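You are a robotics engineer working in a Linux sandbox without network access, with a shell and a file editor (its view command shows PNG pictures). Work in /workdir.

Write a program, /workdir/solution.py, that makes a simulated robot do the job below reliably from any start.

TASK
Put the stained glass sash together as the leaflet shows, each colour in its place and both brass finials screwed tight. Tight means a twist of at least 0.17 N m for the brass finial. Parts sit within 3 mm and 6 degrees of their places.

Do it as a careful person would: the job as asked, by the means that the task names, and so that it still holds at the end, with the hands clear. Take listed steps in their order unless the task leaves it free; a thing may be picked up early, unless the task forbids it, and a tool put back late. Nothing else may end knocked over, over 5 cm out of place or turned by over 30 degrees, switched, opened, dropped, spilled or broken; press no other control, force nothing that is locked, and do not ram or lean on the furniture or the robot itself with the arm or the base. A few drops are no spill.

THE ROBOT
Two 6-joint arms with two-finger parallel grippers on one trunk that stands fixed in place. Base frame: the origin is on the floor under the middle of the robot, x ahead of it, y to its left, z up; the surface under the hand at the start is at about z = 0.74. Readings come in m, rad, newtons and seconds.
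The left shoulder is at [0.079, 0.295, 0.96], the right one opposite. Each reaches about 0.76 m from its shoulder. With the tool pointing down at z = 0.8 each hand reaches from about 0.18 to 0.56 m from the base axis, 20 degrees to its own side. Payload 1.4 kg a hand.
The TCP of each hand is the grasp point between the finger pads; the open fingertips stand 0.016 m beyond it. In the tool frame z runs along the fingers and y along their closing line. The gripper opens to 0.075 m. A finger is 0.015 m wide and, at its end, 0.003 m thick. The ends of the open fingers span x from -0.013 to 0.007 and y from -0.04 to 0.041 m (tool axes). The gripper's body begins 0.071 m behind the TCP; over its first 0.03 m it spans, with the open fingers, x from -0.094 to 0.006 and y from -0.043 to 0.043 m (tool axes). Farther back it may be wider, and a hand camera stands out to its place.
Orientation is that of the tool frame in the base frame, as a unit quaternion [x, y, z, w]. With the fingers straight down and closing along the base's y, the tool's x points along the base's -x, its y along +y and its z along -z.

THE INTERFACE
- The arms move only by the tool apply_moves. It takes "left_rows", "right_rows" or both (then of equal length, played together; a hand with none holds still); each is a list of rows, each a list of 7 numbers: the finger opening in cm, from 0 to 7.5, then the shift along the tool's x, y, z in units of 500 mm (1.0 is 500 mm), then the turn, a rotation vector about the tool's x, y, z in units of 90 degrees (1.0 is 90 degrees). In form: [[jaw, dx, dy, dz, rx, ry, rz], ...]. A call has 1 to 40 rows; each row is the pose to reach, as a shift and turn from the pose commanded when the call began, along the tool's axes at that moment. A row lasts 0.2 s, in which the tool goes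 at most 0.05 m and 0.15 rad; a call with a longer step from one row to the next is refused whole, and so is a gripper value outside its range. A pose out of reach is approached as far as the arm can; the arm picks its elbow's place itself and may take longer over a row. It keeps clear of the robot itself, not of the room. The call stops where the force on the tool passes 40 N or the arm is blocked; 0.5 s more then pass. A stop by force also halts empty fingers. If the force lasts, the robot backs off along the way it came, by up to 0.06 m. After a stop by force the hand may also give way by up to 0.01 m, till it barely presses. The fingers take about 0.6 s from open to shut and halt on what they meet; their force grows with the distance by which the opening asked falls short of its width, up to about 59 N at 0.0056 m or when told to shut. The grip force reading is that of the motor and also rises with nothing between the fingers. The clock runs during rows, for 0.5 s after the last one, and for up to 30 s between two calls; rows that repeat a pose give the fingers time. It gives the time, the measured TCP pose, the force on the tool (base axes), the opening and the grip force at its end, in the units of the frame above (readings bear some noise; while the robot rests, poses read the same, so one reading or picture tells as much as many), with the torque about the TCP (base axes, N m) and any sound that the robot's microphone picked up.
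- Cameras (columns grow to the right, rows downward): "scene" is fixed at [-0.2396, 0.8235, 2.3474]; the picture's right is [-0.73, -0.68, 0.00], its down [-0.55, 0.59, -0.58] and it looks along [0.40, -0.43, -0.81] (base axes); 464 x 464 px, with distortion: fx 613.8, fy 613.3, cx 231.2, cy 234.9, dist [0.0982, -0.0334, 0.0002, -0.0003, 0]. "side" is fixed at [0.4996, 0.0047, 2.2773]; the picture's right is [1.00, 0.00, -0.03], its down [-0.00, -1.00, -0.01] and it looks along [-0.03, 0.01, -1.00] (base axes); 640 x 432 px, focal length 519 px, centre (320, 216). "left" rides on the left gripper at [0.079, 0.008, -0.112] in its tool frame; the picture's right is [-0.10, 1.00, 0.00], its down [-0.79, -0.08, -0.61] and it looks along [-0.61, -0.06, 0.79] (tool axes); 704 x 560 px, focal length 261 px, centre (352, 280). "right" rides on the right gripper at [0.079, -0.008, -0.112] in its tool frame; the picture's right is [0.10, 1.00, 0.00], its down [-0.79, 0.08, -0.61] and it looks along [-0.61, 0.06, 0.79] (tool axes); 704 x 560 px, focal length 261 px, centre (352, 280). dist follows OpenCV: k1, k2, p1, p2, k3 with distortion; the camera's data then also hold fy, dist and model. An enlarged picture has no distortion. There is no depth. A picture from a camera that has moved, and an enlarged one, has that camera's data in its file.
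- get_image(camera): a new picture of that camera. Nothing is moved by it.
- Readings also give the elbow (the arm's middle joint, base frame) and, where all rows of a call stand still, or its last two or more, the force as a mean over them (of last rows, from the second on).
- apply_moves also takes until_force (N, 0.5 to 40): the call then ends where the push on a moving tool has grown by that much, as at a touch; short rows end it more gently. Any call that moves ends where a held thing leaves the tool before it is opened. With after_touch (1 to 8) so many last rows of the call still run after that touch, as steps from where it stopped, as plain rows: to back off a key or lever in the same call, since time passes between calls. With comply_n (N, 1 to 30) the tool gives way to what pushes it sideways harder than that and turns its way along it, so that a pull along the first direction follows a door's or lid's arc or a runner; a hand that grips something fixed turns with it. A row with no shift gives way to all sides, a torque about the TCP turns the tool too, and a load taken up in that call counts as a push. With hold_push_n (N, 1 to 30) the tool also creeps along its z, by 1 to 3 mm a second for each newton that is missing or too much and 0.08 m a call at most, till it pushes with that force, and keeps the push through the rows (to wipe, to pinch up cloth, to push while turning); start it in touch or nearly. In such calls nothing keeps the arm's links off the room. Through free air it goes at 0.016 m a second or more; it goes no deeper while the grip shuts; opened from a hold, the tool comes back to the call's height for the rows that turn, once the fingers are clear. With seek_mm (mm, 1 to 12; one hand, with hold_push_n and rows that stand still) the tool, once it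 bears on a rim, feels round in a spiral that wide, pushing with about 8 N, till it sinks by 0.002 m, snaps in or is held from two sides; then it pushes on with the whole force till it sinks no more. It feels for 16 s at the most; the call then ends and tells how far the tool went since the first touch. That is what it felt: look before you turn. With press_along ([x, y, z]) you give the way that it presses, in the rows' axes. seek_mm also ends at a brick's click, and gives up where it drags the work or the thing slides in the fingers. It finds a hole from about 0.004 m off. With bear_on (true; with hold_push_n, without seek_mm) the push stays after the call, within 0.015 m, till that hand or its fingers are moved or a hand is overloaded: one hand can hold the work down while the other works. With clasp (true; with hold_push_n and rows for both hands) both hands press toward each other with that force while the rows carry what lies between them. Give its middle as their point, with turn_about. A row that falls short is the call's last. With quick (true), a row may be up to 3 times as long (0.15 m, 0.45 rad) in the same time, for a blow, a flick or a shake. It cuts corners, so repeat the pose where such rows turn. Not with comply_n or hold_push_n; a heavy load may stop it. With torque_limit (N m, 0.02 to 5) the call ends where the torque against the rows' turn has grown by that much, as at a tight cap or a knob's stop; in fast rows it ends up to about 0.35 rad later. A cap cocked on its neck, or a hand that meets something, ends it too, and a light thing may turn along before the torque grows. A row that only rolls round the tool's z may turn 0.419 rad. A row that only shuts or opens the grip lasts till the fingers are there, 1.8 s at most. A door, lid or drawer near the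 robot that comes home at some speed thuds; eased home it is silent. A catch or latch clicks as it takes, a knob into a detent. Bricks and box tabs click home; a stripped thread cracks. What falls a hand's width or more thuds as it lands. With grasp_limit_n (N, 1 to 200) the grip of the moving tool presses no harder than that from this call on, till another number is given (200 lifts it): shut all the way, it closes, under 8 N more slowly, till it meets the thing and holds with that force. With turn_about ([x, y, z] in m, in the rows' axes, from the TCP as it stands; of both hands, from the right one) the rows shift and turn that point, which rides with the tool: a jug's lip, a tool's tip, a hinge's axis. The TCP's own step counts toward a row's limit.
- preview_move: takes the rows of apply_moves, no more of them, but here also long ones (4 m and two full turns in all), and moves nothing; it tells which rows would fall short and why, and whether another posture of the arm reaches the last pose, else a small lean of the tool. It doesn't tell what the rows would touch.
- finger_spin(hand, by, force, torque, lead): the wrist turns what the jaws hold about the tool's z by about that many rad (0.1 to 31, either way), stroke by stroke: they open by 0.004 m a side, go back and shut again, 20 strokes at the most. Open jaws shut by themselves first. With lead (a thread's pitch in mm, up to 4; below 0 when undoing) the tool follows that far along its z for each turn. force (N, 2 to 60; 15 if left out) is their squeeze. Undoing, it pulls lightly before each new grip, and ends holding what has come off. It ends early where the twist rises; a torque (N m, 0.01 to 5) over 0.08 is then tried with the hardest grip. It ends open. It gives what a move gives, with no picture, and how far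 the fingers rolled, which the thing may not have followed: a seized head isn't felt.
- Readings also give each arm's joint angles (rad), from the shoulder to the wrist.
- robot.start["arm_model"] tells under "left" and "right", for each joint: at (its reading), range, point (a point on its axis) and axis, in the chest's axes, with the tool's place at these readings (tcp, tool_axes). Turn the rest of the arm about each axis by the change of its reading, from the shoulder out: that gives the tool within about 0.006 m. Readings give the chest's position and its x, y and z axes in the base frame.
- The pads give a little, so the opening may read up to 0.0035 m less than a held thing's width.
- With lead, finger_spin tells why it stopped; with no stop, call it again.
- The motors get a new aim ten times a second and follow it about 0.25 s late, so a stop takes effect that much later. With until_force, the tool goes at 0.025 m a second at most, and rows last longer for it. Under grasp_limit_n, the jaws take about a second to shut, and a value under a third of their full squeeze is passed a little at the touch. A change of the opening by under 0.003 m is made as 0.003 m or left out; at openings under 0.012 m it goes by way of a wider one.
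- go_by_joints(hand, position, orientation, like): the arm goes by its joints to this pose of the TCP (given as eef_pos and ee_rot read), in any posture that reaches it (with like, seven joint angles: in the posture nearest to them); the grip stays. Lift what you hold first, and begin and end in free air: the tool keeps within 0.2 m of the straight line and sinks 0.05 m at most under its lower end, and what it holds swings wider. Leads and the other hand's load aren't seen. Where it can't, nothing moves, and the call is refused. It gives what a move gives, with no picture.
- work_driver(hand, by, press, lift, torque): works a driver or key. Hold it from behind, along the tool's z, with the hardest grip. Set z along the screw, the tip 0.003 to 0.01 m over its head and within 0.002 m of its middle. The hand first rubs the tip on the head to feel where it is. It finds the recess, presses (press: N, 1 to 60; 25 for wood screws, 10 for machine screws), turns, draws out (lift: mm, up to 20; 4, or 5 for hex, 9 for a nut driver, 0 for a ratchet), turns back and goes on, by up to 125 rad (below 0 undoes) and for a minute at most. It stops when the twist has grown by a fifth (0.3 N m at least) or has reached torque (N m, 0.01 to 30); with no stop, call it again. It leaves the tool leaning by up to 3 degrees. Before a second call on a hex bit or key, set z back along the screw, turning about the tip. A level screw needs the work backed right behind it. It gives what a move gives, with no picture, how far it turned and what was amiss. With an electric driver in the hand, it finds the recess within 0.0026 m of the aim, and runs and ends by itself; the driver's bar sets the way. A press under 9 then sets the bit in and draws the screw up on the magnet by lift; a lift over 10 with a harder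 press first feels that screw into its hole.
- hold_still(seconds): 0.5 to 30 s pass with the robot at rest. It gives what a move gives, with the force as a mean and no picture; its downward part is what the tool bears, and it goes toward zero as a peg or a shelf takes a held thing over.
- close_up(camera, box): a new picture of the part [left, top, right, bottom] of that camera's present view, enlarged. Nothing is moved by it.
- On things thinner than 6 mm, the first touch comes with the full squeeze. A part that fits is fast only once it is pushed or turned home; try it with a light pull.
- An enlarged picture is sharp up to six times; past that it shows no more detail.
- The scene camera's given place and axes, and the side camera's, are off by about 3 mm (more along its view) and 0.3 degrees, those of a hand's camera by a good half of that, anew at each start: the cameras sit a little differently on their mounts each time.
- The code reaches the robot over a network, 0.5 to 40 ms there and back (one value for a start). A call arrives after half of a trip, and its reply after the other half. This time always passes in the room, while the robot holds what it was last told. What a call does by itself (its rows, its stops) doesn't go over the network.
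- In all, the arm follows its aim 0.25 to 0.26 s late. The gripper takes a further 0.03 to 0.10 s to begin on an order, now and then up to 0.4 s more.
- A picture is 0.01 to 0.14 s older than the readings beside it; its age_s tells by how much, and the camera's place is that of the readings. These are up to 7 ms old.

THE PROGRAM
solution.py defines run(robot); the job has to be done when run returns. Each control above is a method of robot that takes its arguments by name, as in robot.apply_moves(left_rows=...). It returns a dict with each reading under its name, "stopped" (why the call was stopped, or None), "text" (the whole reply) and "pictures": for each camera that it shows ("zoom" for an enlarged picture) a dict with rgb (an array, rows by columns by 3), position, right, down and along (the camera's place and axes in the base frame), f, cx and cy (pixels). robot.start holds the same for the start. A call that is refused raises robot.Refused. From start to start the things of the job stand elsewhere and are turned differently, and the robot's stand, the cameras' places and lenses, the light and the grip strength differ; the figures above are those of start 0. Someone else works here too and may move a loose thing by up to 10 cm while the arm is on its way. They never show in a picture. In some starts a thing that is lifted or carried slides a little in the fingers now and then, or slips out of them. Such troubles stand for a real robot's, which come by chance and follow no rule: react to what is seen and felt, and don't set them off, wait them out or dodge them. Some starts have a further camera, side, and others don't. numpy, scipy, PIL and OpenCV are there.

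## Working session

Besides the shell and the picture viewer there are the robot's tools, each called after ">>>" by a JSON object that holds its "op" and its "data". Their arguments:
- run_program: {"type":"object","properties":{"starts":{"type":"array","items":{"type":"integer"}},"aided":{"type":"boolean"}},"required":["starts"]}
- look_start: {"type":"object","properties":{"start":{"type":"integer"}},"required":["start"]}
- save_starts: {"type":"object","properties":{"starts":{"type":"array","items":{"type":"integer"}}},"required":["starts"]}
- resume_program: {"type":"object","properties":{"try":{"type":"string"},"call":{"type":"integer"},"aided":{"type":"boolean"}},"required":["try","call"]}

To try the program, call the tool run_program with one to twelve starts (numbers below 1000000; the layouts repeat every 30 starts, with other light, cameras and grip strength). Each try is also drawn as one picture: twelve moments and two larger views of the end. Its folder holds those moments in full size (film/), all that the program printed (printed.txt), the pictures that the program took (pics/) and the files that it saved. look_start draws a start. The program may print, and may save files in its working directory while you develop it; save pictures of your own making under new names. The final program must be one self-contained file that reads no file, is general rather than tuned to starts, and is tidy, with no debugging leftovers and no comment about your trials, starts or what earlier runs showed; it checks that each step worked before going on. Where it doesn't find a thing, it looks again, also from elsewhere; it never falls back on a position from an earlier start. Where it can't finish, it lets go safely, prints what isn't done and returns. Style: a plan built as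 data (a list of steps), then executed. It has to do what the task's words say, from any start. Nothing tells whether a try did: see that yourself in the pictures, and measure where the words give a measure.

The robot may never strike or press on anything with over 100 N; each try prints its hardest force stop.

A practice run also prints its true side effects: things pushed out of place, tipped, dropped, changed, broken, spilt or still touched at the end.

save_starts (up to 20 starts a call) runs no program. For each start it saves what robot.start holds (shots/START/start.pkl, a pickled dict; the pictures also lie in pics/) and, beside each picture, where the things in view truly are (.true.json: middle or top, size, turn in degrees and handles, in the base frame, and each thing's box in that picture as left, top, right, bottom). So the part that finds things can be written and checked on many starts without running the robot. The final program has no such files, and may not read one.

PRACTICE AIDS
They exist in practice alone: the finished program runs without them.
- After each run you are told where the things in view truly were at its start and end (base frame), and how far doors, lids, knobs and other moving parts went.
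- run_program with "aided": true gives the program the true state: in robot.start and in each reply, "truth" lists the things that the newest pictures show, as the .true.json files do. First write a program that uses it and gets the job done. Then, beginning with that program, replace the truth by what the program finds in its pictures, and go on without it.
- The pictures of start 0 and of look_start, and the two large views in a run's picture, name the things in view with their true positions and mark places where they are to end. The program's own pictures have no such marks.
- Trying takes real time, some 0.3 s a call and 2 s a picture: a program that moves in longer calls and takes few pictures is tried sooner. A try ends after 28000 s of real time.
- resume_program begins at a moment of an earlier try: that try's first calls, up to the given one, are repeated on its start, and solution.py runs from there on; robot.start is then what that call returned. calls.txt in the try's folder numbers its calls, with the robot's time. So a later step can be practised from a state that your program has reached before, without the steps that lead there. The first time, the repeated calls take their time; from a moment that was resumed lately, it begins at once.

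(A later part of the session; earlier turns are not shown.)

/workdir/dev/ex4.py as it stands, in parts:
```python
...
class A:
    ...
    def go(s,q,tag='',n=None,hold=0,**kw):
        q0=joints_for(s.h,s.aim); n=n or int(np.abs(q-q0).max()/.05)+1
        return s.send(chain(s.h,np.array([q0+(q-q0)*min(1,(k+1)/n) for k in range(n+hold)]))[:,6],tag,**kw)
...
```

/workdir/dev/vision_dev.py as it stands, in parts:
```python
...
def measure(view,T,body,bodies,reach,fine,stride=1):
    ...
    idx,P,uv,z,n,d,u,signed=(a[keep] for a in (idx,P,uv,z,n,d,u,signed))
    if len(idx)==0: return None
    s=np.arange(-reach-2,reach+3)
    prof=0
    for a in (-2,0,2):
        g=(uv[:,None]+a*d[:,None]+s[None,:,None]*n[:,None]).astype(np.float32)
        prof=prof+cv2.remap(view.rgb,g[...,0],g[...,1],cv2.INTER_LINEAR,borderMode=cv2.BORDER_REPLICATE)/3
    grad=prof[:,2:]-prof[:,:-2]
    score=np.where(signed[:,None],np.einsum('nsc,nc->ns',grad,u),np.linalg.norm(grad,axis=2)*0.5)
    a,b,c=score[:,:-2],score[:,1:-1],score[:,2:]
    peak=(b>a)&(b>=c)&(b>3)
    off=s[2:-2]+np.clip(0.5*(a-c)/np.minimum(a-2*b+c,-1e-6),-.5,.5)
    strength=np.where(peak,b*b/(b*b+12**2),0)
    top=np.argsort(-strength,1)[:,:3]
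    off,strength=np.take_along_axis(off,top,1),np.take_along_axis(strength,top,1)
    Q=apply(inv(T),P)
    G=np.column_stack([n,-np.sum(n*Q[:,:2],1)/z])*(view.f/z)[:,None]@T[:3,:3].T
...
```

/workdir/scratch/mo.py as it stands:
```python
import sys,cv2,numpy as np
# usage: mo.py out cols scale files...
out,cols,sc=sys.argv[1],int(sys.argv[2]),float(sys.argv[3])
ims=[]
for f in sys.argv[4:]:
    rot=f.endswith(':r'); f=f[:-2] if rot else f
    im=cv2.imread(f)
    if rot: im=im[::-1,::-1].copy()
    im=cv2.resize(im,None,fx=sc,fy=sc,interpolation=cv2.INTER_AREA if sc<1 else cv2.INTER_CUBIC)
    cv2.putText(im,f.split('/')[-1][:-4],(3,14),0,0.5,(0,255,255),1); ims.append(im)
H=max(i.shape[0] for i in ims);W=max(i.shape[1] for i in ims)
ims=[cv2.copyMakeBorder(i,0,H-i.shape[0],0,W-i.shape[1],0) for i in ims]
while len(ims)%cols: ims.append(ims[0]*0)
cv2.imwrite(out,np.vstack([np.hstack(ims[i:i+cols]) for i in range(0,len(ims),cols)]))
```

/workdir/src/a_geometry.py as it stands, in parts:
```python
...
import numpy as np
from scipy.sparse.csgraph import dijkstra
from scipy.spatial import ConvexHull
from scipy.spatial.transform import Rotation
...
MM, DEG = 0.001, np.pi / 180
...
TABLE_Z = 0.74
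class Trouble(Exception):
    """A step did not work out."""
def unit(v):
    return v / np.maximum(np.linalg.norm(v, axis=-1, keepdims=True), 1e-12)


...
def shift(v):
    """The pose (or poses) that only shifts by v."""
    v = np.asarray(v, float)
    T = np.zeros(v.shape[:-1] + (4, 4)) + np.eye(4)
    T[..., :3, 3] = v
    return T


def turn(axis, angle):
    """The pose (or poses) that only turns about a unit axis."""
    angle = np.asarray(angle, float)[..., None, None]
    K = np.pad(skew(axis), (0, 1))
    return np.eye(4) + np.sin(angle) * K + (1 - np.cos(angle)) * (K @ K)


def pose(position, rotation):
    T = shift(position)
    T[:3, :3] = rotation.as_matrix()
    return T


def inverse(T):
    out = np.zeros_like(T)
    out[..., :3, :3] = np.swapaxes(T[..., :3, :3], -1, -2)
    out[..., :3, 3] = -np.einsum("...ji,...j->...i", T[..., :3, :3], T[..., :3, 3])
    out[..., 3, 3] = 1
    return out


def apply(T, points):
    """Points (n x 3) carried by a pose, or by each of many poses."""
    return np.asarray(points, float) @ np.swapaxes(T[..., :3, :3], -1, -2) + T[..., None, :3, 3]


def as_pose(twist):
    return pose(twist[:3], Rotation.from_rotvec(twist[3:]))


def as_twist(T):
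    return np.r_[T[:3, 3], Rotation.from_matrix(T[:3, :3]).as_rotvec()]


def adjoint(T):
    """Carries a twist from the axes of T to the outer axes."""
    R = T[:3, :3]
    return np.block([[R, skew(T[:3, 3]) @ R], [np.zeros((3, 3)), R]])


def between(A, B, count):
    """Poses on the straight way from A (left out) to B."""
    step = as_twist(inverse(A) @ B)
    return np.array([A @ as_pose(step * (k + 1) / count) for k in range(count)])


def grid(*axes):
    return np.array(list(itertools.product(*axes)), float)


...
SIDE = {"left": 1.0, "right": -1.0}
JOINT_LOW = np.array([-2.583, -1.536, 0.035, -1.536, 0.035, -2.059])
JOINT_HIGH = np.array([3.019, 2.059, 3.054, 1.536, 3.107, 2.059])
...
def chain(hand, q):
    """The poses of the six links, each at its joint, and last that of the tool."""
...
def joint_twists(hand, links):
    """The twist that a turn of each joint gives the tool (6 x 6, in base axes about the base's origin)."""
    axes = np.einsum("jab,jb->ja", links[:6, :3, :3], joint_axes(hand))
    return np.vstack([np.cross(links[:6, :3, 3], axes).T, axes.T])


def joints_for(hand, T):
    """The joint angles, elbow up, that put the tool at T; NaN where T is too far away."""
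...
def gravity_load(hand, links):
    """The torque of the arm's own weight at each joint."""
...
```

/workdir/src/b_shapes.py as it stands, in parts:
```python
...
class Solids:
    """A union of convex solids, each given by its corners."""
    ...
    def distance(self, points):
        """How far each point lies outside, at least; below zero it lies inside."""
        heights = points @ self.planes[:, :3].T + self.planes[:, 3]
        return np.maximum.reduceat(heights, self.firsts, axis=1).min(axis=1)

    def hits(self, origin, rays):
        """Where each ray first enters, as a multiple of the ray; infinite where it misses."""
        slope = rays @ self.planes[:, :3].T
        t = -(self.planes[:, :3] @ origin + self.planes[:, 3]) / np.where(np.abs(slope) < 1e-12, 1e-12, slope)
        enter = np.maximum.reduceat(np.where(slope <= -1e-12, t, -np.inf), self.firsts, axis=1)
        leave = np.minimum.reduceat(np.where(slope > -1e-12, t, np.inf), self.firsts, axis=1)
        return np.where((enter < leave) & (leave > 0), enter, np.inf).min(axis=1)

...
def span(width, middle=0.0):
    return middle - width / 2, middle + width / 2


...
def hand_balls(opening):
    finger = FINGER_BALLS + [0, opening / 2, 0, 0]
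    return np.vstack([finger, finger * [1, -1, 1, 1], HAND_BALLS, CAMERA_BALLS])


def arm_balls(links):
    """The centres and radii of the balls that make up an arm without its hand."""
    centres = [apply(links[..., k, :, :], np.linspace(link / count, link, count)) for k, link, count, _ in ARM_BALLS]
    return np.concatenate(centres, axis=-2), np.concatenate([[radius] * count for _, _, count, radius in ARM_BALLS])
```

```bash
cd /workdir; cat > src/c_model.py <<'E'


# ---------------------------------------------------------------------------------------------------------------------
# The model: bodies whose poses hang on each other, and the filter that holds the corrections to these poses.

class Filter:
    def __init__(self):
        self.mean, self.covariance = np.zeros(0), np.zeros((0, 0))

    def extend(self, sigma):
        """Adds unknowns with these standard deviations and gives their places."""
        size, more = len(self.mean), len(sigma)
        self.mean, self.covariance = np.pad(self.mean, (0, more)), np.pad(self.covariance, (0, more))
        self.fade(slice(size, size + more), 0, np.diag(np.square(sigma)))
        return slice(size, size + more)

    def fade(self, places, keep, noise):
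        """Keeps that share of some unknowns, and adds noise to them."""
        self.mean[places] *= keep
        self.covariance[places] *= keep
        self.covariance[:, places] *= keep
        self.covariance[places, places] += noise


def doubt(shifts, turns):
    """The standard deviations of a twist, from mm and degrees."""
    return np.r_[np.broadcast_to(shifts, 3) * MM, np.broadcast_to(turns, 3) * DEG]


class Body:
    """A part or a camera. Its pose is held relative to what carries it: the table (None), another body or a hand."""

    def __init__(self, filter_, kind, carrier, local, sigma):
        self.filter, self.kind, self.shape = filter_, kind, SHAPES.get(kind)
        self.carrier, self.local, self.places = carrier, local, filter_.extend(sigma)

    def __str__(self):
        return self.kind

    def relative(self):
        return self.local @ as_pose(self.filter.mean[self.places])

    def pose(self):
        return self.carrier.pose() @ self.relative() if self.carrier else self.relative()

    def centre(self):
        return apply(self.pose(), [self.shape.centre])[0]

    def jacobian(self):
        """The twist of the body for a change of each unknown."""
        J = self.carrier.jacobian() if self.carrier else np.zeros((6, len(self.filter.mean)))
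        J[:, self.places] += adjoint(self.pose())
        return J

    def put(self, carrier, local, sigma):
        """Starts afresh from a new pose."""
        self.carrier, self.local = carrier, local
        self.filter.fade(self.places, 0, np.diag(np.square(sigma)))

    def loosen(self, sigma, pivot=None):
        """Allows that the body has moved, by a twist about a point of it and in its own axes."""
        self.local, self.filter.mean[self.places] = self.relative(), 0
        spread = adjoint(shift(self.shape.centre if pivot is None else pivot)) * sigma
        self.filter.fade(self.places, 1, spread @ spread.T)

    def rides_on(self, other):
        return self is other or isinstance(self.carrier, Body) and self.carrier.rides_on(other)


def table_doubt(T, slide, yaw):
    """The doubt, in its own axes, of a body that rests on the table."""
    vertical = np.abs(T[2, :3]) > 0.7
    return doubt(np.where(vertical, 0.2, slide), np.where(vertical, yaw, 0.1))


# ---------------------------------------------------------------------------------------------------------------------
# Seeing: the edges of the bodies are looked for near where the model has them, from coarse to fine.

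SEEN_WELL, SEEN_AT_ALL, FINEST = 0.3, 0.18, 0.8


class View:
    def __init__(self, picture, camera):
        self.camera, self.f, self.rgb = camera, picture["f"], np.ascontiguousarray(picture["rgb"])
        self.middle, self.size = np.array([picture["cx"], picture["cy"]]) - 0.5, np.array(self.rgb.shape[1::-1])

    def project(self, points):
        """Pixels and depths of points of the room."""
        local = apply(inverse(self.camera.pose()), points)
        return local[..., :2] / np.maximum(local[..., 2:], 1e-3) * self.f + self.middle, local[..., 2]

    def shows(self, pixels, depths):
        return (depths > 0.03) & np.all((pixels > 4) & (pixels < self.size - 5), axis=-1)

    def rays(self, pixels):
        return np.column_stack([(pixels - self.middle) / self.f, np.ones(len(pixels))]) @ self.camera.pose()[:3, :3].T


def camera_pose(picture):
    return pose(picture["position"], Rotation.from_matrix(np.column_stack([picture[k] for k in ("right", "down", "along")])))


def ball_hits(origin, rays, balls):
    """Where each ray first meets one of the balls, as a multiple of the ray."""
    centres, length = balls[:, :3] - origin, np.linalg.norm(rays, axis=1, keepdims=True)
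    ahead = rays @ centres.T / length
    inside = balls[:, 3] ** 2 - np.sum(centres ** 2, axis=1) + ahead ** 2
    return np.where((inside > 0) & (ahead > 0), ahead - np.sqrt(np.abs(inside)), np.inf).min(axis=1) / length[:, 0]


class Outline:
    """The edges of one body that one view should show, and the changes of colour found across them."""

    def __init__(self, view, body, scene, plain):
        self.view, self.body = view, body
        shape, T, C = body.shape, body.pose(), view.camera.pose()
        points = apply(T, shape.points)
        pixels, depths = view.project(points)
        sight = shape.points - apply(inverse(T), [C[:3, 3]])
        front1, front2 = (np.sum(normals * sight, axis=1) < 0 for normals in (shape.normals1, shape.normals2))
        chosen = np.flatnonzero(view.shows(pixels, depths) & np.where(shape.rounded, front1 != front2, front1 | front2))
        if len(chosen):
            pitch = shape.spacing * view.f / np.median(depths[chosen])
            chosen = chosen[::max(1, int(4 / pitch), len(chosen) // 900)]
        rays = points[chosen] - C[:3, 3]
        chosen = chosen[scene.cast(view.camera, rays)[0] > 1 - 0.7 * MM / np.linalg.norm(rays, axis=1)]
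        tangents = view.project(points[chosen] + 0.1 * MM * shape.tangents[chosen] @ T[:3, :3].T)[0] - pixels[chosen]
        usable = np.linalg.norm(tangents, axis=1) * depths[chosen] / view.f > 0.03 * MM
        normals = unit(tangents) @ [[0, 1], [-1, 0]]
        before, after = (scene.cast(view.camera, view.rays(pixels[chosen] + s * normals))[1] for s in (-2, 2))
        change = COLOURS[after] - COLOURS[before]
        change -= change.mean(axis=1, keepdims=True)
        signed = (np.linalg.norm(change, axis=1) > 35) & (before != UNKNOWN) & (after != UNKNOWN) & (shape.materials[chosen] < STEEL)
        hole = shape.materials[chosen] == HOLE
        inward = view.project(points[chosen] + 0.1 * MM * shape.normals2[chosen] @ T[:3, :3].T)[0] - pixels[chosen]
        change[hole] = np.sign(np.sum(inward * normals, axis=1))[hole, None] * (COLOURS[HOLE] - COLOURS[WOOD])
        signed |= hole
        usable &= signed | plain
        chosen, self.normals, self.change, self.signed = (a[usable] for a in (chosen, normals, unit(change), signed))
        self.pixels, self.scale = pixels[chosen], view.f / depths[chosen]
        self.edges = np.unique(shape.edge_numbers[chosen], return_inverse=True)[1]
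        slope = -np.sum(self.normals * (self.pixels - view.middle), axis=1) / view.f
        push = np.column_stack([self.normals, slope]) * self.scale[:, None] @ C[:3, :3].T @ T[:3, :3]
        self.rows = np.hstack([push, np.cross(shape.points[chosen], push)])
        self.jacobian = adjoint(inverse(T)) @ (body.jacobian() - view.camera.jacobian())

    def spread(self):
        """By how many pixels the edges may lie off."""
        covariance = self.jacobian @ self.body.filter.covariance @ self.jacobian.T
        return np.sqrt(np.percentile(np.sum(self.rows @ covariance * self.rows, axis=1), 80))

    def probe(self, sigma):
        """Finds the three strongest changes of colour across each edge point."""
        steps = np.arange(-int(2 * sigma) - 4, int(2 * sigma) + 5)
        profile = 0.0
        for aside in (-2, 0, 2):
            at = (self.pixels + aside * self.normals @ [[0, 1], [-1, 0]])[:, None] + steps[:, None] * self.normals[:, None]
            profile += cv2.remap(self.view.rgb, at.astype(np.float32), None, cv2.INTER_LINEAR, None, cv2.BORDER_REPLICATE) / 3
        slope = profile[:, 2:] - profile[:, :-2]
        score = np.where(self.signed[:, None], np.einsum("nsc,nc->ns", slope, self.change), np.linalg.norm(slope, axis=2) / 2)
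        a, b, c = score[:, :-2], score[:, 1:-1], score[:, 2:]
        offsets = steps[2:-2] + np.clip((a - c) / np.minimum(a - 2 * b + c, -1e-6) / 2, -0.5, 0.5)
        strengths = np.where((b > a) & (b >= c) & (b > 3), b * b / (b * b + 144), 0)
        best = np.argsort(-strengths, axis=1)[:, :3]
        self.offsets, self.strengths = np.take_along_axis(offsets, best, 1), np.take_along_axis(strengths, best, 1)
        self.sigma = sigma

    def evidence(self, twist):
        """What the edges near a twist of the body say of it, as information matrix and vector; each edge may be biased."""
        likely = self.strengths * np.exp(-((self.offsets - (self.rows @ twist)[:, None]) / self.sigma) ** 2 / 2)
        total = likely.sum(axis=1)
        offsets, self.weights = np.sum(likely * self.offsets, axis=1) / (total + 1e-9), total / (total + 0.3)
        weights = self.weights / self.sigma ** 2 / 2
        table = np.column_stack([self.rows, offsets])
        sums = np.stack([np.bincount(self.edges, weights * column) for column in table.T], axis=1)
        bias = (self.body.shape.doubt * self.scale.mean()) ** 2 + (0.3 * self.sigma) ** 2
        joint = table.T * weights @ table - sums.T / (np.bincount(self.edges, weights) + 1 / bias) @ sums
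        return joint[:6, :6], joint[:6, 6]

    def support(self):
        """The share of the edges that were found, counting mainly those between different colours."""
        return np.average(self.weights, weights=np.where(self.signed, 1, 0.2))


def fit(scene, views, bodies):
    """Corrects the model by the edges of these bodies in these views; tells for each body in sight how well it fits."""
    state, prior = scene.filter, scene.filter.mean.copy()
    sigmas = {}
    for view, body in itertools.product(views, bodies):
        outline = Outline(view, body, scene, True)
        if len(outline.rows) >= 12:
            sigmas[view, body] = np.clip(1.3 * outline.spread(), 2 * FINEST, 30)
    supports = {}
    while sigmas:
        outlines = [Outline(view, body, scene, sigma < 4) for (view, body), sigma in sigmas.items()]
        outlines = [outline for outline in outlines if len(outline.rows) >= 8]
        for outline in outlines:
            outline.probe(sigmas[outline.view, outline.body])
        last = max(sigmas.values()) <= FINEST
        twists = [np.zeros(6)] * len(outlines)
        start = state.mean.copy()
        for round_ in range(6):
            found = [outline.evidence(twist) for outline, twist in zip(outlines, twists)]
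            if last and round_ == 4:
                for outline in outlines:
                    supports[outline.body] = max(supports.get(outline.body, 0), outline.support())
                found = [pair for pair, outline in zip(found, outlines) if outline.support() > SEEN_AT_ALL]
                outlines = [outline for outline in outlines if outline.support() > SEEN_AT_ALL]
            if not outlines:
                state.mean, gain = prior.copy(), None
                break
            H = np.vstack([outline.jacobian for outline in outlines])
            A, b = block_diag(*[matrix for matrix, _ in found]), np.concatenate([vector for _, vector in found])
            HP = H @ state.covariance
            gain = np.linalg.solve(np.eye(len(b)) + HP @ H.T @ A, HP).T
            state.mean = prior + gain @ (b - A @ H @ (prior - start))
            twists = (H @ (state.mean - start)).reshape(-1, 6)
        if last:
            if gain is not None:
                covariance = state.covariance - gain @ A @ HP
                state.covariance = (covariance + covariance.T) / 2
            break
        sigmas = {pair: max(FINEST, 0.5 * sigma) for pair, sigma in sigmas.items()}
    return supports
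E
sed -i 's/^from scipy.sparse.csgraph import dijkstra/from scipy.linalg import block_diag\nfrom scipy.sparse.csgraph import dijkstra/' src/a_geometry.py
cat > src/d_arm.py <<'E'


# ---------------------------------------------------------------------------------------------------------------------
# An arm. Its true pose differs from the readings by joint offsets, sag and play, all of which the filter learns, and its
# joints trail their aim by their friction, which each move allows for.

FRICTION = np.array([3.5, 11, 8, 6.5, 7.5, 7]) / 1000
SMALLEST_STEP = np.array([0.4, 4, 3, 3, 4, 4]) / 1000
PLAY = np.array([2.4, 0, 0, 0, 1.3, 1]) / 1000
SAG = np.array([0, 1.5, 2, 10, 10, 10]) / 1000
ARM_DOUBT = np.r_[[0.03] * 6, SAG * 0.6, PLAY * 0.5, [4 * MM] * 3, doubt(3, 0.5)]
DRIFT_DOUBT = doubt(1, 0.2)
JOINT_MARGIN = np.array([0.05, 0.05, 0.32, 0.03, 0.3, 0.05])
OPEN = 0.075


class Arm:
    def __init__(self, robot, filter_, hand):
        self.robot, self.filter, self.hand = robot, filter_, hand
        self.places, self.drift = filter_.extend(ARM_DOUBT), filter_.extend(DRIFT_DOUBT)
        self.q, self.slack = np.delete(robot.start[hand + "_joint angles"], 2), np.zeros(6)
        self.read(robot.start)
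        self.aim, self.jaw, self.lags, self.astray = self.q, self.width, np.array([-FRICTION, FRICTION]), True
        mount = inverse(chain(hand, self.q)[6]) @ camera_pose(robot.start["pictures"][hand])
        self.camera = Body(filter_, hand, self, mount, doubt(1.3, 0.2))

    def __str__(self):
        return self.hand + " hand"

    def read(self, reply):
        """Takes the joint angles from a reply, refined by the tool's position, which is given more finely."""
        q = np.delete(reply[self.hand + "_joint angles"], 2)
        links = chain(self.hand, q)
        J = (adjoint(shift(-links[6, :3, 3])) @ joint_twists(self.hand, links))[:3]
        q += J.T @ np.linalg.solve(J @ J.T + 0.02 * np.eye(3), reply[self.hand + "_eef_pos"] - links[6, :3, 3])
        keep = np.exp(-np.linalg.norm(q - self.q) / 0.4)
        self.filter.fade(self.drift, keep, (1 - keep ** 2) * np.diag(DRIFT_DOUBT ** 2))
        self.slack = np.clip(self.slack + (q - self.q) / np.maximum(PLAY, 1e-6), -1, 1)
        self.q, self.width, self.reply = q, reply[self.hand + "_grip_width"], reply

    def errors(self, q):
        """What has to be added to read joint angles, and the errors of the base's and of the tool's pose."""
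        offset, sag, play, base, tool = np.split(self.filter.mean[self.places], [6, 12, 18, 21])
        joints = offset + (SAG + sag) * gravity_load(self.hand, chain(self.hand, q)) - (PLAY + play) * self.slack
        return joints, shift(base), as_pose(tool + self.filter.mean[self.drift])

    def links(self, q):
        joints, base, tool = self.errors(q)
        links = base @ chain(self.hand, q + joints)
        links[..., 6, :, :] = links[..., 6, :, :] @ tool
        return links

    def pose(self):
        key = self.q.tobytes() + self.filter.mean[self.places.start:self.drift.stop].tobytes()
        if key != getattr(self, "pose_key", None):
            self.pose_key, self.present_links = key, self.links(self.q)
        return self.present_links[6]

    def jacobian(self):
        tool, joints = adjoint(self.pose()), joint_twists(self.hand, self.present_links)
        J = np.zeros((6, len(self.filter.mean)))
        J[:, self.places] = np.hstack([joints, joints * gravity_load(self.hand, self.present_links), -joints * self.slack,
                                       np.eye(6, 3), tool])
        J[:, self.drift] = tool
        return J

    def solve(self, T, margin=1.0):
        """The read joint angles at which the tool truly is at T; NaN where the arm can't get there."""
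        _, base, tool = self.errors(self.q)
        q = joints_for(self.hand, inverse(base) @ T @ inverse(tool))
        reached = ~np.isnan(q).any(axis=-1)
        q[reached] -= self.errors(q[reached])[0]
        inside = np.all((q > JOINT_LOW + margin * JOINT_MARGIN) & (q < JOINT_HIGH - margin * JOINT_MARGIN), axis=-1)
        return np.where(inside[..., None], q, np.nan)

    def balls(self):
        hand = hand_balls(self.width)
        return np.vstack([np.column_stack([apply(self.pose(), hand[:, :3]), hand[:, 3]]), np.column_stack(arm_balls(self.present_links))])

    def send(self, aims, **options):
        """Moves the aim through these joint angles, a row for each."""
        for first in range(0, len(aims), 24):
            part = aims[first:first + 24]
            steps = inverse(chain(self.hand, self.aim)[6]) @ chain(self.hand, part)[:, 6]
            rows = [[100 * self.jaw, *(as_twist(step) / np.repeat([0.5, np.pi / 2], 3)).tolist()] for step in steps]
            self.read(self.robot.apply_moves(**{self.hand + "_rows": rows}, **options))
            self.aim = part[-1]
            if self.reply["stopped"]:
                self.aim, self.astray = self.q, True
                raise Trouble(f"the {self} was stopped: {self.reply['stopped']}")

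    def resume(self):
        """After a stop the aim isn't known exactly; a move by the joints, in free air, sets it anew."""
        T = chain(self.hand, self.q)[6]
        self.aim = self.q
        self.read(self.robot.go_by_joints(hand=self.hand, position=T[:3, 3].tolist(), like=np.insert(self.q, 2, 0).tolist(),
                                          orientation=Rotation.from_matrix(T[:3, :3]).as_quat().tolist()))
        self.astray = False

    def follow(self, path, pace, learn=True):
        """Goes along a path of joint angles from where the arm is, by about pace a row at the most."""
        path = np.vstack([self.q, path])
        tools = chain(self.hand, path)[:, 6]
        shifts = np.linalg.norm(np.diff(tools[:, :3, 3], axis=0), axis=1)
        effort = np.r_[0, np.cumsum(np.maximum(shifts, 0.3 * np.linalg.norm(np.diff(path, axis=0), axis=1)) + 1e-9)]
        count = int(np.ceil(effort[-1] / pace)) + 2 * (effort[-1] > 2 * pace)
        speeds = np.minimum(1, np.minimum(np.arange(count) + 1, count - np.arange(count)) / 2.5)
        stations = np.column_stack([np.interp(np.cumsum(speeds) / speeds.sum() * effort[-1], effort, joint) for joint in path.T])
        start, lag, aims = self.q, self.aim - self.q, []
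        for station, step in zip(stations, np.diff(stations, axis=0, prepend=[start])):
            lag = np.clip(lag + 8 * step, *self.lags)
            aims.append(np.clip(station + lag, JOINT_LOW + 0.005, JOINT_HIGH - 0.005))
        self.send(np.array([(self.aim + aims[0]) / 2] * (np.abs(aims[0] - self.aim).max() > 0.05) + aims))
        if learn:
            way = stations[-1] - stations[max(0, count - 4)] if count > 3 else stations[-1] - start
            asked = np.array([way < -SMALLEST_STEP, way > SMALLEST_STEP])
            self.lags += asked * 0.4 * np.clip(self.aim - self.q - self.lags, -FRICTION, FRICTION)
            self.lags = self.lags.mean(axis=0) + np.outer([-1, 1], np.maximum(np.diff(self.lags, axis=0)[0] / 2, 0.5 * FRICTION))

    def glide(self, T, pace=0.012, learn=True):
        """Goes in a straight line."""
        path = self.solve(between(self.pose(), T, 12), margin=0.2)
        if np.isnan(path[-1]).any():
            raise Trouble(f"the {self} can't reach that far")
        self.follow(path[~np.isnan(path).any(axis=1)], pace, learn)

    def steer(self, T, point=(0, 0, 0), yaw_weight=0.04, pace=0.004, learn=True):
        """Takes a short step to T. Joints that would have too little to do stay; the others keep the point over its place."""
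        here, there = apply(self.pose(), [point])[0], apply(T, [point])[0]
        weights = np.array([1, 1, 0.15, 0.04, 0.04, yaw_weight])
        error = weights * np.r_[there - here, as_twist(T @ inverse(self.pose()))[3:]]
        J = weights[:, None] * (adjoint(shift(-here)) @ joint_twists(self.hand, self.present_links))
        free = np.ones(6, bool)
        for _ in range(3):
            step = np.linalg.solve((J * free).T @ (J * free) + 1e-5 * np.eye(6), (J * free).T @ error)
            free &= np.abs(step) > SMALLEST_STEP
        if free.any():
            self.follow([self.q + free * (step + PLAY * (np.sign(step) - self.slack))], pace, learn)

    def miss(self, T, point=(0, 0, 0)):
        """The way that a point of the tool still has to go."""
        return apply(T, [point])[0] - apply(self.pose(), [point])[0]

    def grip(self, opening, force=200):
        self.jaw = min(opening, OPEN)
        self.send(self.aim[None], grasp_limit_n=force)
E
cat > src/e_scene.py <<'E'


# ---------------------------------------------------------------------------------------------------------------------
# The scene: what stands where, what a ray meets, and how far a hand stays from it all.

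FAR = 0.03
ROBOT_BODY = Solids([grid((-0.25, 0.187), (-0.415, 0.415), (0, 0.925)), grid((-0.2, 0.03), span(0.16), (0.9, 2)),
                     *[grid(span(0.12, 0.06), span(0.12, 0.3 * side), (0.9, 1.02)) for side in SIDE.values()]])


class Scene:
    def __init__(self, robot):
        self.filter, self.bodies, self.table = Filter(), [], None
        self.arms = [Arm(robot, self.filter, hand) for hand in SIDE]

    def add(self, kind, carrier, local, sigma):
        self.bodies.append(Body(self.filter, kind, carrier, local, sigma))
        return self.bodies[-1]

    def all(self, kind):
        return [body for body in self.bodies if body.kind == kind]

    def other(self, arm):
        return self.arms[arm is self.arms[0]]

    def held(self, arm):
        return next((body for body in self.bodies if body.carrier is arm), None)

    def poses(self, without=()):
        """Where the bodies stand, leaving out some of them with all that they carry."""
        return {body: body.pose() for body in self.bodies if not any(body.rides_on(other) for other in without)}

    def inside_table(self, points):
        """How far within the table's rim points lie."""
        if self.table is None:
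            return np.ones(points.shape[:-1])
        return -(points[..., :2] @ self.table[:, :2].T + self.table[:, 2]).max(axis=-1)

    def cast(self, camera, rays):
        """How far each ray from a camera gets, as a multiple of the ray, and the material that it meets."""
        origin = camera.pose()[:3, 3]
        nearest = (TABLE_Z - 2 * MM - origin[2]) / np.minimum(rays[:, 2], -1e-6)
        material = np.where(self.inside_table(origin + nearest[:, None] * rays) > 0, TABLE, UNKNOWN)
        if not len(rays):
            return nearest, material
        for body, T in self.poses().items():
            ball = np.r_[apply(T, [body.shape.centre])[0], body.shape.radius]
            near = np.flatnonzero((ball_hits(origin, rays, ball[None]) < nearest) | (np.linalg.norm(ball[:3] - origin) < ball[3]))
            if len(near):
                t = body.shape.hits(apply(inverse(T), [origin])[0], rays[near] @ T[:3, :3])
                material[near[t < nearest[near]]] = body.shape.material
                nearest[near] = np.minimum(nearest[near], t)
        for arm in self.arms:
            balls = arm.balls()
            balls[:, 3] += 1.5 * MM if arm.camera is camera else 6 * MM
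            t = ball_hits(origin, rays, balls[np.linalg.norm(balls[:, :3] - origin, axis=1) > balls[:, 3] + 0.02])
            material[t < nearest] = UNKNOWN
            nearest = np.minimum(nearest, t)
        return nearest, material


def gaps(points, radii, standing):
    """For each set of balls (sets x balls x 3), the least gap to the standing bodies; FAR at the most."""
    least = np.full(len(points), FAR)
    radii = np.broadcast_to(radii, points.shape[:2])
    low = np.nonzero(points[..., 2] - radii < max([apply(T, b.shape.box)[:, 2].max() for b, T in standing.items()], default=0) + FAR)
    sets, points, radii = low[0], points[low], radii[low]
    for body, T in standing.items():
        box = apply(T, body.shape.box)
        near = np.flatnonzero(np.abs(points[:, 1] - box[:, 1].mean()) < np.ptp(box[:, 1]) / 2 + radii + FAR)
        near = near[np.all(np.abs(points[near] - box.mean(axis=0)) < np.ptp(box, axis=0) / 2 + radii[near, None] + FAR, axis=1)]
        if len(near):
            np.minimum.at(least, sets[near], body.shape.rough.distance(apply(inverse(T), points[near])) - radii[near])
    return least


def hand_gaps(arm, q, opening, standing, table_allowance=0.0):
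    """For each posture, the least gap between the arm and the bodies, the table or the robot's own body."""
    links, hand = arm.links(q), hand_balls(opening)
    centres, radii = arm_balls(links)
    points, radii = np.concatenate([apply(links[:, 6], hand[:, :3]), centres], axis=1), np.r_[hand[:, 3], radii]
    coarse = np.flatnonzero(radii[:-10] > 8 * MM)
    own = ROBOT_BODY.distance(points[:, coarse].reshape(-1, 3)).reshape(len(q), -1) - radii[coarse]
    table = points[..., 2] - radii - TABLE_Z + table_allowance
    return np.min([gaps(points, radii, standing), own.min(axis=1), table.min(axis=1)], axis=0)


def arm_gaps(arm, q, balls, load=np.zeros((0, 3))):
    """For each posture, the least gap between the arm with its load and the balls of the other arm."""
    links, hand = arm.links(q), np.vstack([hand_balls(OPEN), np.pad(load[::6], ((0, 0), (0, 1)), constant_values=0.02)])
    hand, balls = hand[hand[:, 3] > 6.5 * MM][::2], balls[balls[:, 3] > 6.5 * MM]
    centres, radii = arm_balls(links)
    points, radii = np.concatenate([apply(links[:, 6], hand[:, :3]), centres], axis=1), np.r_[hand[:, 3], radii]
    return (cdist(points.reshape(-1, 3), balls[:, :3]) - balls[:, 3]).min(axis=1).reshape(len(q), -1).__sub__(radii).min(axis=1)


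def load_points(scene, body):
    """Points on a body and on all that it carries, in its own axes."""
    back = inverse(body.pose())
    return np.vstack([apply(back @ other.pose(), other.shape.skin) for other in scene.bodies if other.rides_on(body)])


def find_path(scene, arm, goal, margin=0.02):
    """A path of joint angles to the goal that keeps a margin from everything, or as much of it as its ends do."""
    held, balls = scene.held(arm), scene.other(arm).balls()
    standing = scene.poses([held] if held else [])
    load = apply(held.relative(), load_points(scene, held)) if held else np.zeros((0, 3))

    def room(q):
        least = np.minimum(hand_gaps(arm, q, arm.width, standing), arm_gaps(arm, q, balls, load) - 0.02)
        if held:
            points = apply(arm.links(q)[:, 6], load)
            own = ROBOT_BODY.distance(points.reshape(-1, 3)).reshape(len(q), -1).min(axis=1)
            least = np.min([least, gaps(points, 0, standing), own, points[..., 2].min(axis=1) - TABLE_Z], axis=0)
        return least

    def line(a, b):
        return np.linspace(a, b, int(np.abs(b - a) @ [25, 25, 20, 15, 15, 10]) + 2)[1:]

    def is_free(q):
        needed = np.min([room_there + 0.06 * np.linalg.norm(q - end, axis=1) for end, room_there in ends], axis=0)
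        return room(q) > np.minimum(margin, needed)

    nodes = np.array([arm.q, goal])
    ends = list(zip(nodes, room(nodes) - 2 * MM))
    checked, random = {}, np.random.default_rng(0)
    for spread in (0, 0.15, 0.3, 0.5, 0.7):
        samples = arm.q + np.clip(random.uniform(-0.4, 1.4, (60, 1)), 0, 1) * (goal - arm.q)
        samples += spread * (random.normal(size=(60, 6)) * [0.7, 0.7, 0.7, 0.7, 0.5, 0.7] - [0, 0.7, 0.3, 0, 0, 0])
        samples = np.clip(samples, JOINT_LOW + JOINT_MARGIN, JOINT_HIGH - JOINT_MARGIN)
        if spread:
            nodes = np.vstack([nodes, samples[is_free(samples)]])
        lengths = cdist(nodes, nodes) + 0.1
        for _ in range(60):
            for pair, free in checked.items():
                lengths[pair] = lengths[pair[::-1]] = lengths[pair] if free else 0
            before = dijkstra(lengths, indices=1, return_predecessors=True)[1]
            if before[0] < 0:
                break
            route = [0]
            while route[-1] != 1:
                route.append(before[route[-1]])
            for pair in zip(route, route[1:]):
                if pair not in checked:
                    checked[pair] = is_free(line(*nodes[list(pair)])).all()
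                if not checked[pair]:
                    break
            else:
                return np.vstack([line(nodes[a], nodes[b]) for a, b in zip(route, route[1:])])
    raise Trouble(f"the {arm} finds no free way")
E
sed -i 's/^from scipy.spatial import ConvexHull/from scipy.spatial import ConvexHull\nfrom scipy.spatial.distance import cdist/' src/a_geometry.py
python - <<'E'
p='/workdir/src/e_scene.py'; s=open(p).read()
s=s.replace("""    return (cdist(points.reshape(-1, 3), balls[:, :3]) - balls[:, 3]).min(axis=1).reshape(len(q), -1).__sub__(radii).min(axis=1)
""","""    nearest = (cdist(points.reshape(-1, 3), balls[:, :3]) - balls[:, 3]).min(axis=1)
    return (nearest.reshape(len(q), -1) - radii).min(axis=1)
""")
open(p,'w').write(s)
E
cat > dev/devlib.py <<'E'
import pickle,time,json,glob,os,sys
np.set_printoptions(precision=2, suppress=True, linewidth=200)
def from_truth(scene,things):
    th={(t['name'],tuple(t['centre'])):t for t in things}
    racks=[]
    for t in th.values():
        T=shift([*t['centre'][:2],TABLE_Z])@turn(Z,t['yaw']*DEG)
        k={'sash frame':'frame','cross bar':'cross bar','head rail':'head rail','yellow pane':'rack','brass finial':'finial'}.get(t['name'])
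        if k=='finial': T=T@shift([-.016,0,.012])@turn(Y,np.pi/2)
        if k: scene.add(k,None,T,table_doubt(T,1,1 if k!='finial' else 5))
    U=[t for t in th.values() if t['name']=='upright bar']
    T=shift([*np.mean([t['centre'][:2] for t in U],0),TABLE_Z])@turn(Z,U[0]['yaw']*DEG); blk=scene.add('block',None,T,table_doubt(T,1,1))
    for s in (-1,1): scene.add('upright',blk,shift([0,s*.035,.006]),doubt([.5,.5,.2],[.5,.5,1]))
    for t in th.values():
        if t['name'].endswith(' pane'):
            r=min(scene.all('rack'),key=lambda r:np.linalg.norm(r.centre()-t['centre'])); y=apply(inverse(r.pose()),[t['centre']])[0,1]
            scene.add(t['name'],r,shift([0,round(y/.06)*.06,.006]),doubt([1,.4,.2],[1.5,.1,.5]))
def overlay(scene,view,name=None,bodies=None):
    im=np.clip(255*(view.rgb/255)**0.8,0,255).astype(np.uint8).copy()
    for b in bodies or scene.bodies:
        o=Outline(view,b,scene,True)
        if len(o.rows)<3: continue
        o.probe(FINEST); o.evidence(np.zeros(6))
        for p,w,sg in zip(o.pixels,o.weights,o.signed): cv2.circle(im,(int(p[0]*16),int(p[1]*16)),12,((0,255,0) if sg else (0,255,255)) if w>.25 else (255,0,255),-1,cv2.LINE_AA,4)
    if name: cv2.imwrite(name,im[...,::-1],[cv2.IMWRITE_JPEG_QUALITY,88] if name.endswith('jpg') else [])
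    return im
def tw(T): t=as_twist(T); return np.r_[t[:3]/MM,t[3:]/DEG]
E
cat > scratch/lib2.py <<'E'
import glob
for f in sorted(glob.glob('/workdir/src/[a-y]_*.py'))+['/workdir/dev/devlib.py']: exec(compile(open(f).read(),f,'exec'))
class Stub:
    def __init__(s,n): s.start=pickle.load(open(f'/workdir/shots/{n}/start.pkl','rb'))
def things(n): return [t for f in glob.glob(f'/workdir/shots/{n}/pics/*.true.json') for t in json.load(open(f))['things']]
E
cat > scratch/t3.py <<'E'
exec(open('scratch/lib2.py').read())
run='runs/007_start15'
log=pickle.load(open(f'{run}/log.pkl','rb')); files=[f for f in sorted(glob.glob(f'{run}/pics/*.png')) if '/000_' not in f]
pics=[e for e in log if e['kind']=='pic']
sc=Scene(Stub(15)); from_truth(sc,things(15))
for k,(e,f) in enumerate(zip(pics,files)):
    if k>=20 and not 72<=k<80: continue
    e['pic']['rgb']=cv2.imread(f)[...,::-1]
    for a in sc.arms: a.read(e['r'])
    arm=sc.arms[e['cam']=='right']; v=View(e['pic'],arm.camera); T0=arm.pose().copy(); t=time.time()
    s=fit(sc,[v],sc.bodies)
    print(k,e['cam'],'%.2fs'%(time.time()-t),tw(inverse(T0)@arm.pose()),np.array(list(s.values())))
    if k in (0,5): overlay(sc,v,f'scratch/o{k}.png')
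print(sc.filter.mean[sc.arms[0].places]*1000)
E
OMP_NUM_THREADS=1 python scratch/t3.py; python scratch/mo.py scratch/a.png 2 1 scratch/o0.png scratch/o5.png
```

```text
0 left 0.78s [-0.36  0.96 -6.8  -0.39  1.11  2.33] [0.69 0.62 0.64 0.47 0.64 0.66 0.38 0.48 0.66 0.64 0.67 0.68 0.68 0.57 0.65 0.6  0.7 ]
1 left 0.53s [ 1.8   2.3   0.58  0.06  0.51 -0.2 ] [0.66 0.61 0.68 0.56 0.63 0.57 0.71 0.3  0.54 0.67 0.61 0.66 0.7  0.67 0.58 0.64 0.62 0.71]
2 left 0.39s [ 1.52  4.15  0.72 -0.77  0.32  0.06] [0.59 0.63 0.62 0.58 0.67 0.61 0.65 0.71 0.65 0.7  0.51 0.64]
3 left 0.47s [ 0.38 -1.31  2.75  0.39  0.39  0.13] [0.64 0.61 0.64 0.54 0.71 0.34 0.68 0.66 0.6  0.57 0.62 0.61 0.54]
4 left 0.38s [-1.43  0.11  0.49  0.18 -0.37 -0.11] [0.62 0.54 0.67 0.48 0.63 0.59 0.69 0.38 0.52 0.65 0.59 0.63 0.69 0.65 0.69 0.64 0.58]
5 left 0.41s [-0.26  1.04 -0.99  0.1  -0.   -0.11] [0.67 0.62 0.67 0.55 0.62 0.65 0.38 0.54 0.66 0.63 0.66 0.7  0.69 0.59 0.66 0.61 0.69]
6 left 0.35s [ 0.1   0.49  1.63 -0.29 -0.09  0.16] [0.58 0.63 0.65 0.54 0.62 0.49 0.72 0.24 0.63 0.6  0.67 0.66 0.63 0.71 0.67 0.7 ]
7 left 0.47s [-0.45  0.39  1.12 -0.13 -0.08  0.23] [0.68 0.65 0.63 0.54 0.6  0.54 0.73 0.19 0.63 0.53 0.64 0.66 0.72 0.68 0.7  0.59 0.58]
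8 left 0.40s [-0.37  0.45 -0.74  0.02  0.02 -0.05] [0.6  0.61 0.64 0.57 0.62 0.69 0.25 0.45 0.66 0.65 0.65 0.66 0.7  0.61 0.67 0.66 0.71]
9 left 0.40s [-0.   -0.29  0.02 -0.04 -0.06  0.03] [0.64 0.65 0.61 0.59 0.63 0.51 0.71 0.22 0.69 0.67 0.59 0.65 0.63 0.7  0.63 0.69 0.59 0.64]
10 left 0.38s [ 0.43  0.09  0.79  0.07  0.07 -0.11] [0.6  0.63 0.64 0.62 0.62 0.61 0.71 0.26 0.6  0.65 0.53 0.58 0.67 0.59 0.63 0.61 0.54]
11 left 0.44s [ 0.2  -0.44 -1.43 -0.07 -0.01  0.1 ] [0.54 0.58 0.64 0.53 0.65 0.55 0.64 0.18 0.37 0.49 0.66 0.69 0.63 0.59 0.66]
12 left 0.43s [ 0.98  0.6  -0.97 -0.3   0.34 -0.09] [0.63 0.62 0.57 0.48 0.66 0.52 0.69 0.49 0.6  0.69 0.62 0.66 0.56 0.62]
13 left 0.66s [ 0.78  0.93 -0.77 -0.19 -0.3  -0.08] [0.66 0.52 0.64 0.53 0.63 0.57 0.67 0.33 0.55 0.68 0.54 0.65 0.63 0.64 0.52 0.67 0.53 0.63]
14 left 0.36s [-0.38  0.39  1.63 -0.21 -0.15  0.08] [0.69 0.65 0.61 0.53 0.59 0.48 0.72 0.26 0.66 0.58 0.53 0.64 0.64 0.65 0.7  0.54]
15 left 0.36s [-0.58 -0.5  -0.84 -0.11 -0.02  0.23] [0.6  0.63 0.58 0.54 0.51 0.69 0.47 0.7  0.63 0.68 0.57 0.61]
16 left 0.41s [ 0.2   0.27  1.19 -0.1   0.1  -0.17] [0.59 0.61 0.63 0.55 0.61 0.58 0.72 0.22 0.62 0.61 0.64 0.65 0.6  0.73 0.66 0.7  0.62 0.67]
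17 left 0.52s [-0.47  0.96 -0.35  0.07  0.01 -0.04] [0.65 0.58 0.69 0.52 0.63 0.58 0.69 0.17 0.35 0.61 0.64 0.66 0.71 0.68 0.65 0.7  0.63 0.72]
18 left 0.41s [-0.14 -0.04  0.54  0.04  0.01 -0.04] [0.56 0.6  0.61 0.56 0.62 0.56 0.72 0.29 0.52 0.63 0.59 0.64 0.62 0.67 0.62 0.68 0.62 0.6 ]
19 left 0.29s [-0.77  0.43  0.34  0.03 -0.08  0.07] [0.63 0.64 0.59 0.52 0.63 0.71 0.39 0.62 0.69 0.69 0.66 0.6  0.57]
72 right 0.86s [-0.81  8.02 -9.71 -2.35 -1.7  -0.07] [0.66 0.71 0.65 0.63 0.64 0.62 0.73 0.38 0.69 0.68 0.51 0.62 0.66 0.71 0.68 0.69 0.62 0.58]
73 right 0.54s [ 1.92 -1.23 -0.07 -0.18 -0.1   0.09] [0.68 0.66 0.65 0.64 0.64 0.59 0.71 0.37 0.69 0.69 0.65 0.65 0.72 0.65 0.69]
74 right 0.42s [ 0.26  0.74  0.61  0.17 -0.1   0.  ] [0.67 0.73 0.65 0.66 0.55 0.66 0.63 0.34 0.65 0.59 0.63 0.74 0.57 0.52]
75 right 0.48s [ 1.28 -2.32 -2.53 -0.   -0.15  0.2 ] [0.7  0.67 0.58 0.66 0.61 0.72 0.66 0.61 0.38 0.48 0.59 0.68 0.65 0.69 0.65]
76 right 0.38s [ 0.68  0.53  0.69 -0.33 -0.23  0.01] [0.69 0.66 0.63 0.63 0.54 0.65 0.73 0.45 0.62 0.7  0.41 0.59 0.59 0.69 0.63 0.68 0.63 0.6 ]
77 right 0.35s [-1.19 -0.56  1.1   0.01  0.04  0.03] [0.7  0.61 0.68 0.64 0.59 0.65 0.73 0.7  0.64 0.69 0.6  0.69]
78 right 0.36s [-0.69 -0.39  0.48  0.05  0.17  0.2 ] [0.71 0.65 0.64 0.66 0.63 0.68 0.63 0.68 0.71 0.68 0.62 0.71]
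79 right 0.35s [ 0.3   0.84 -0.28  0.08  0.06 -0.02] [0.68 0.7  0.67 0.66 0.45 0.63 0.58 0.54 0.69 0.63 0.37 0.5  0.67 0.64 0.57]
[  4.24  -3.58  -7.63  42.65  10.89 -31.68   0.    -0.37   0.14   0.64   1.34   0.    -0.69   0.     0.     0.     0.    -0.01  10.62  -1.55  -0.14   1.31  -0.14  -0.86   0.64  -2.82   2.91]
```

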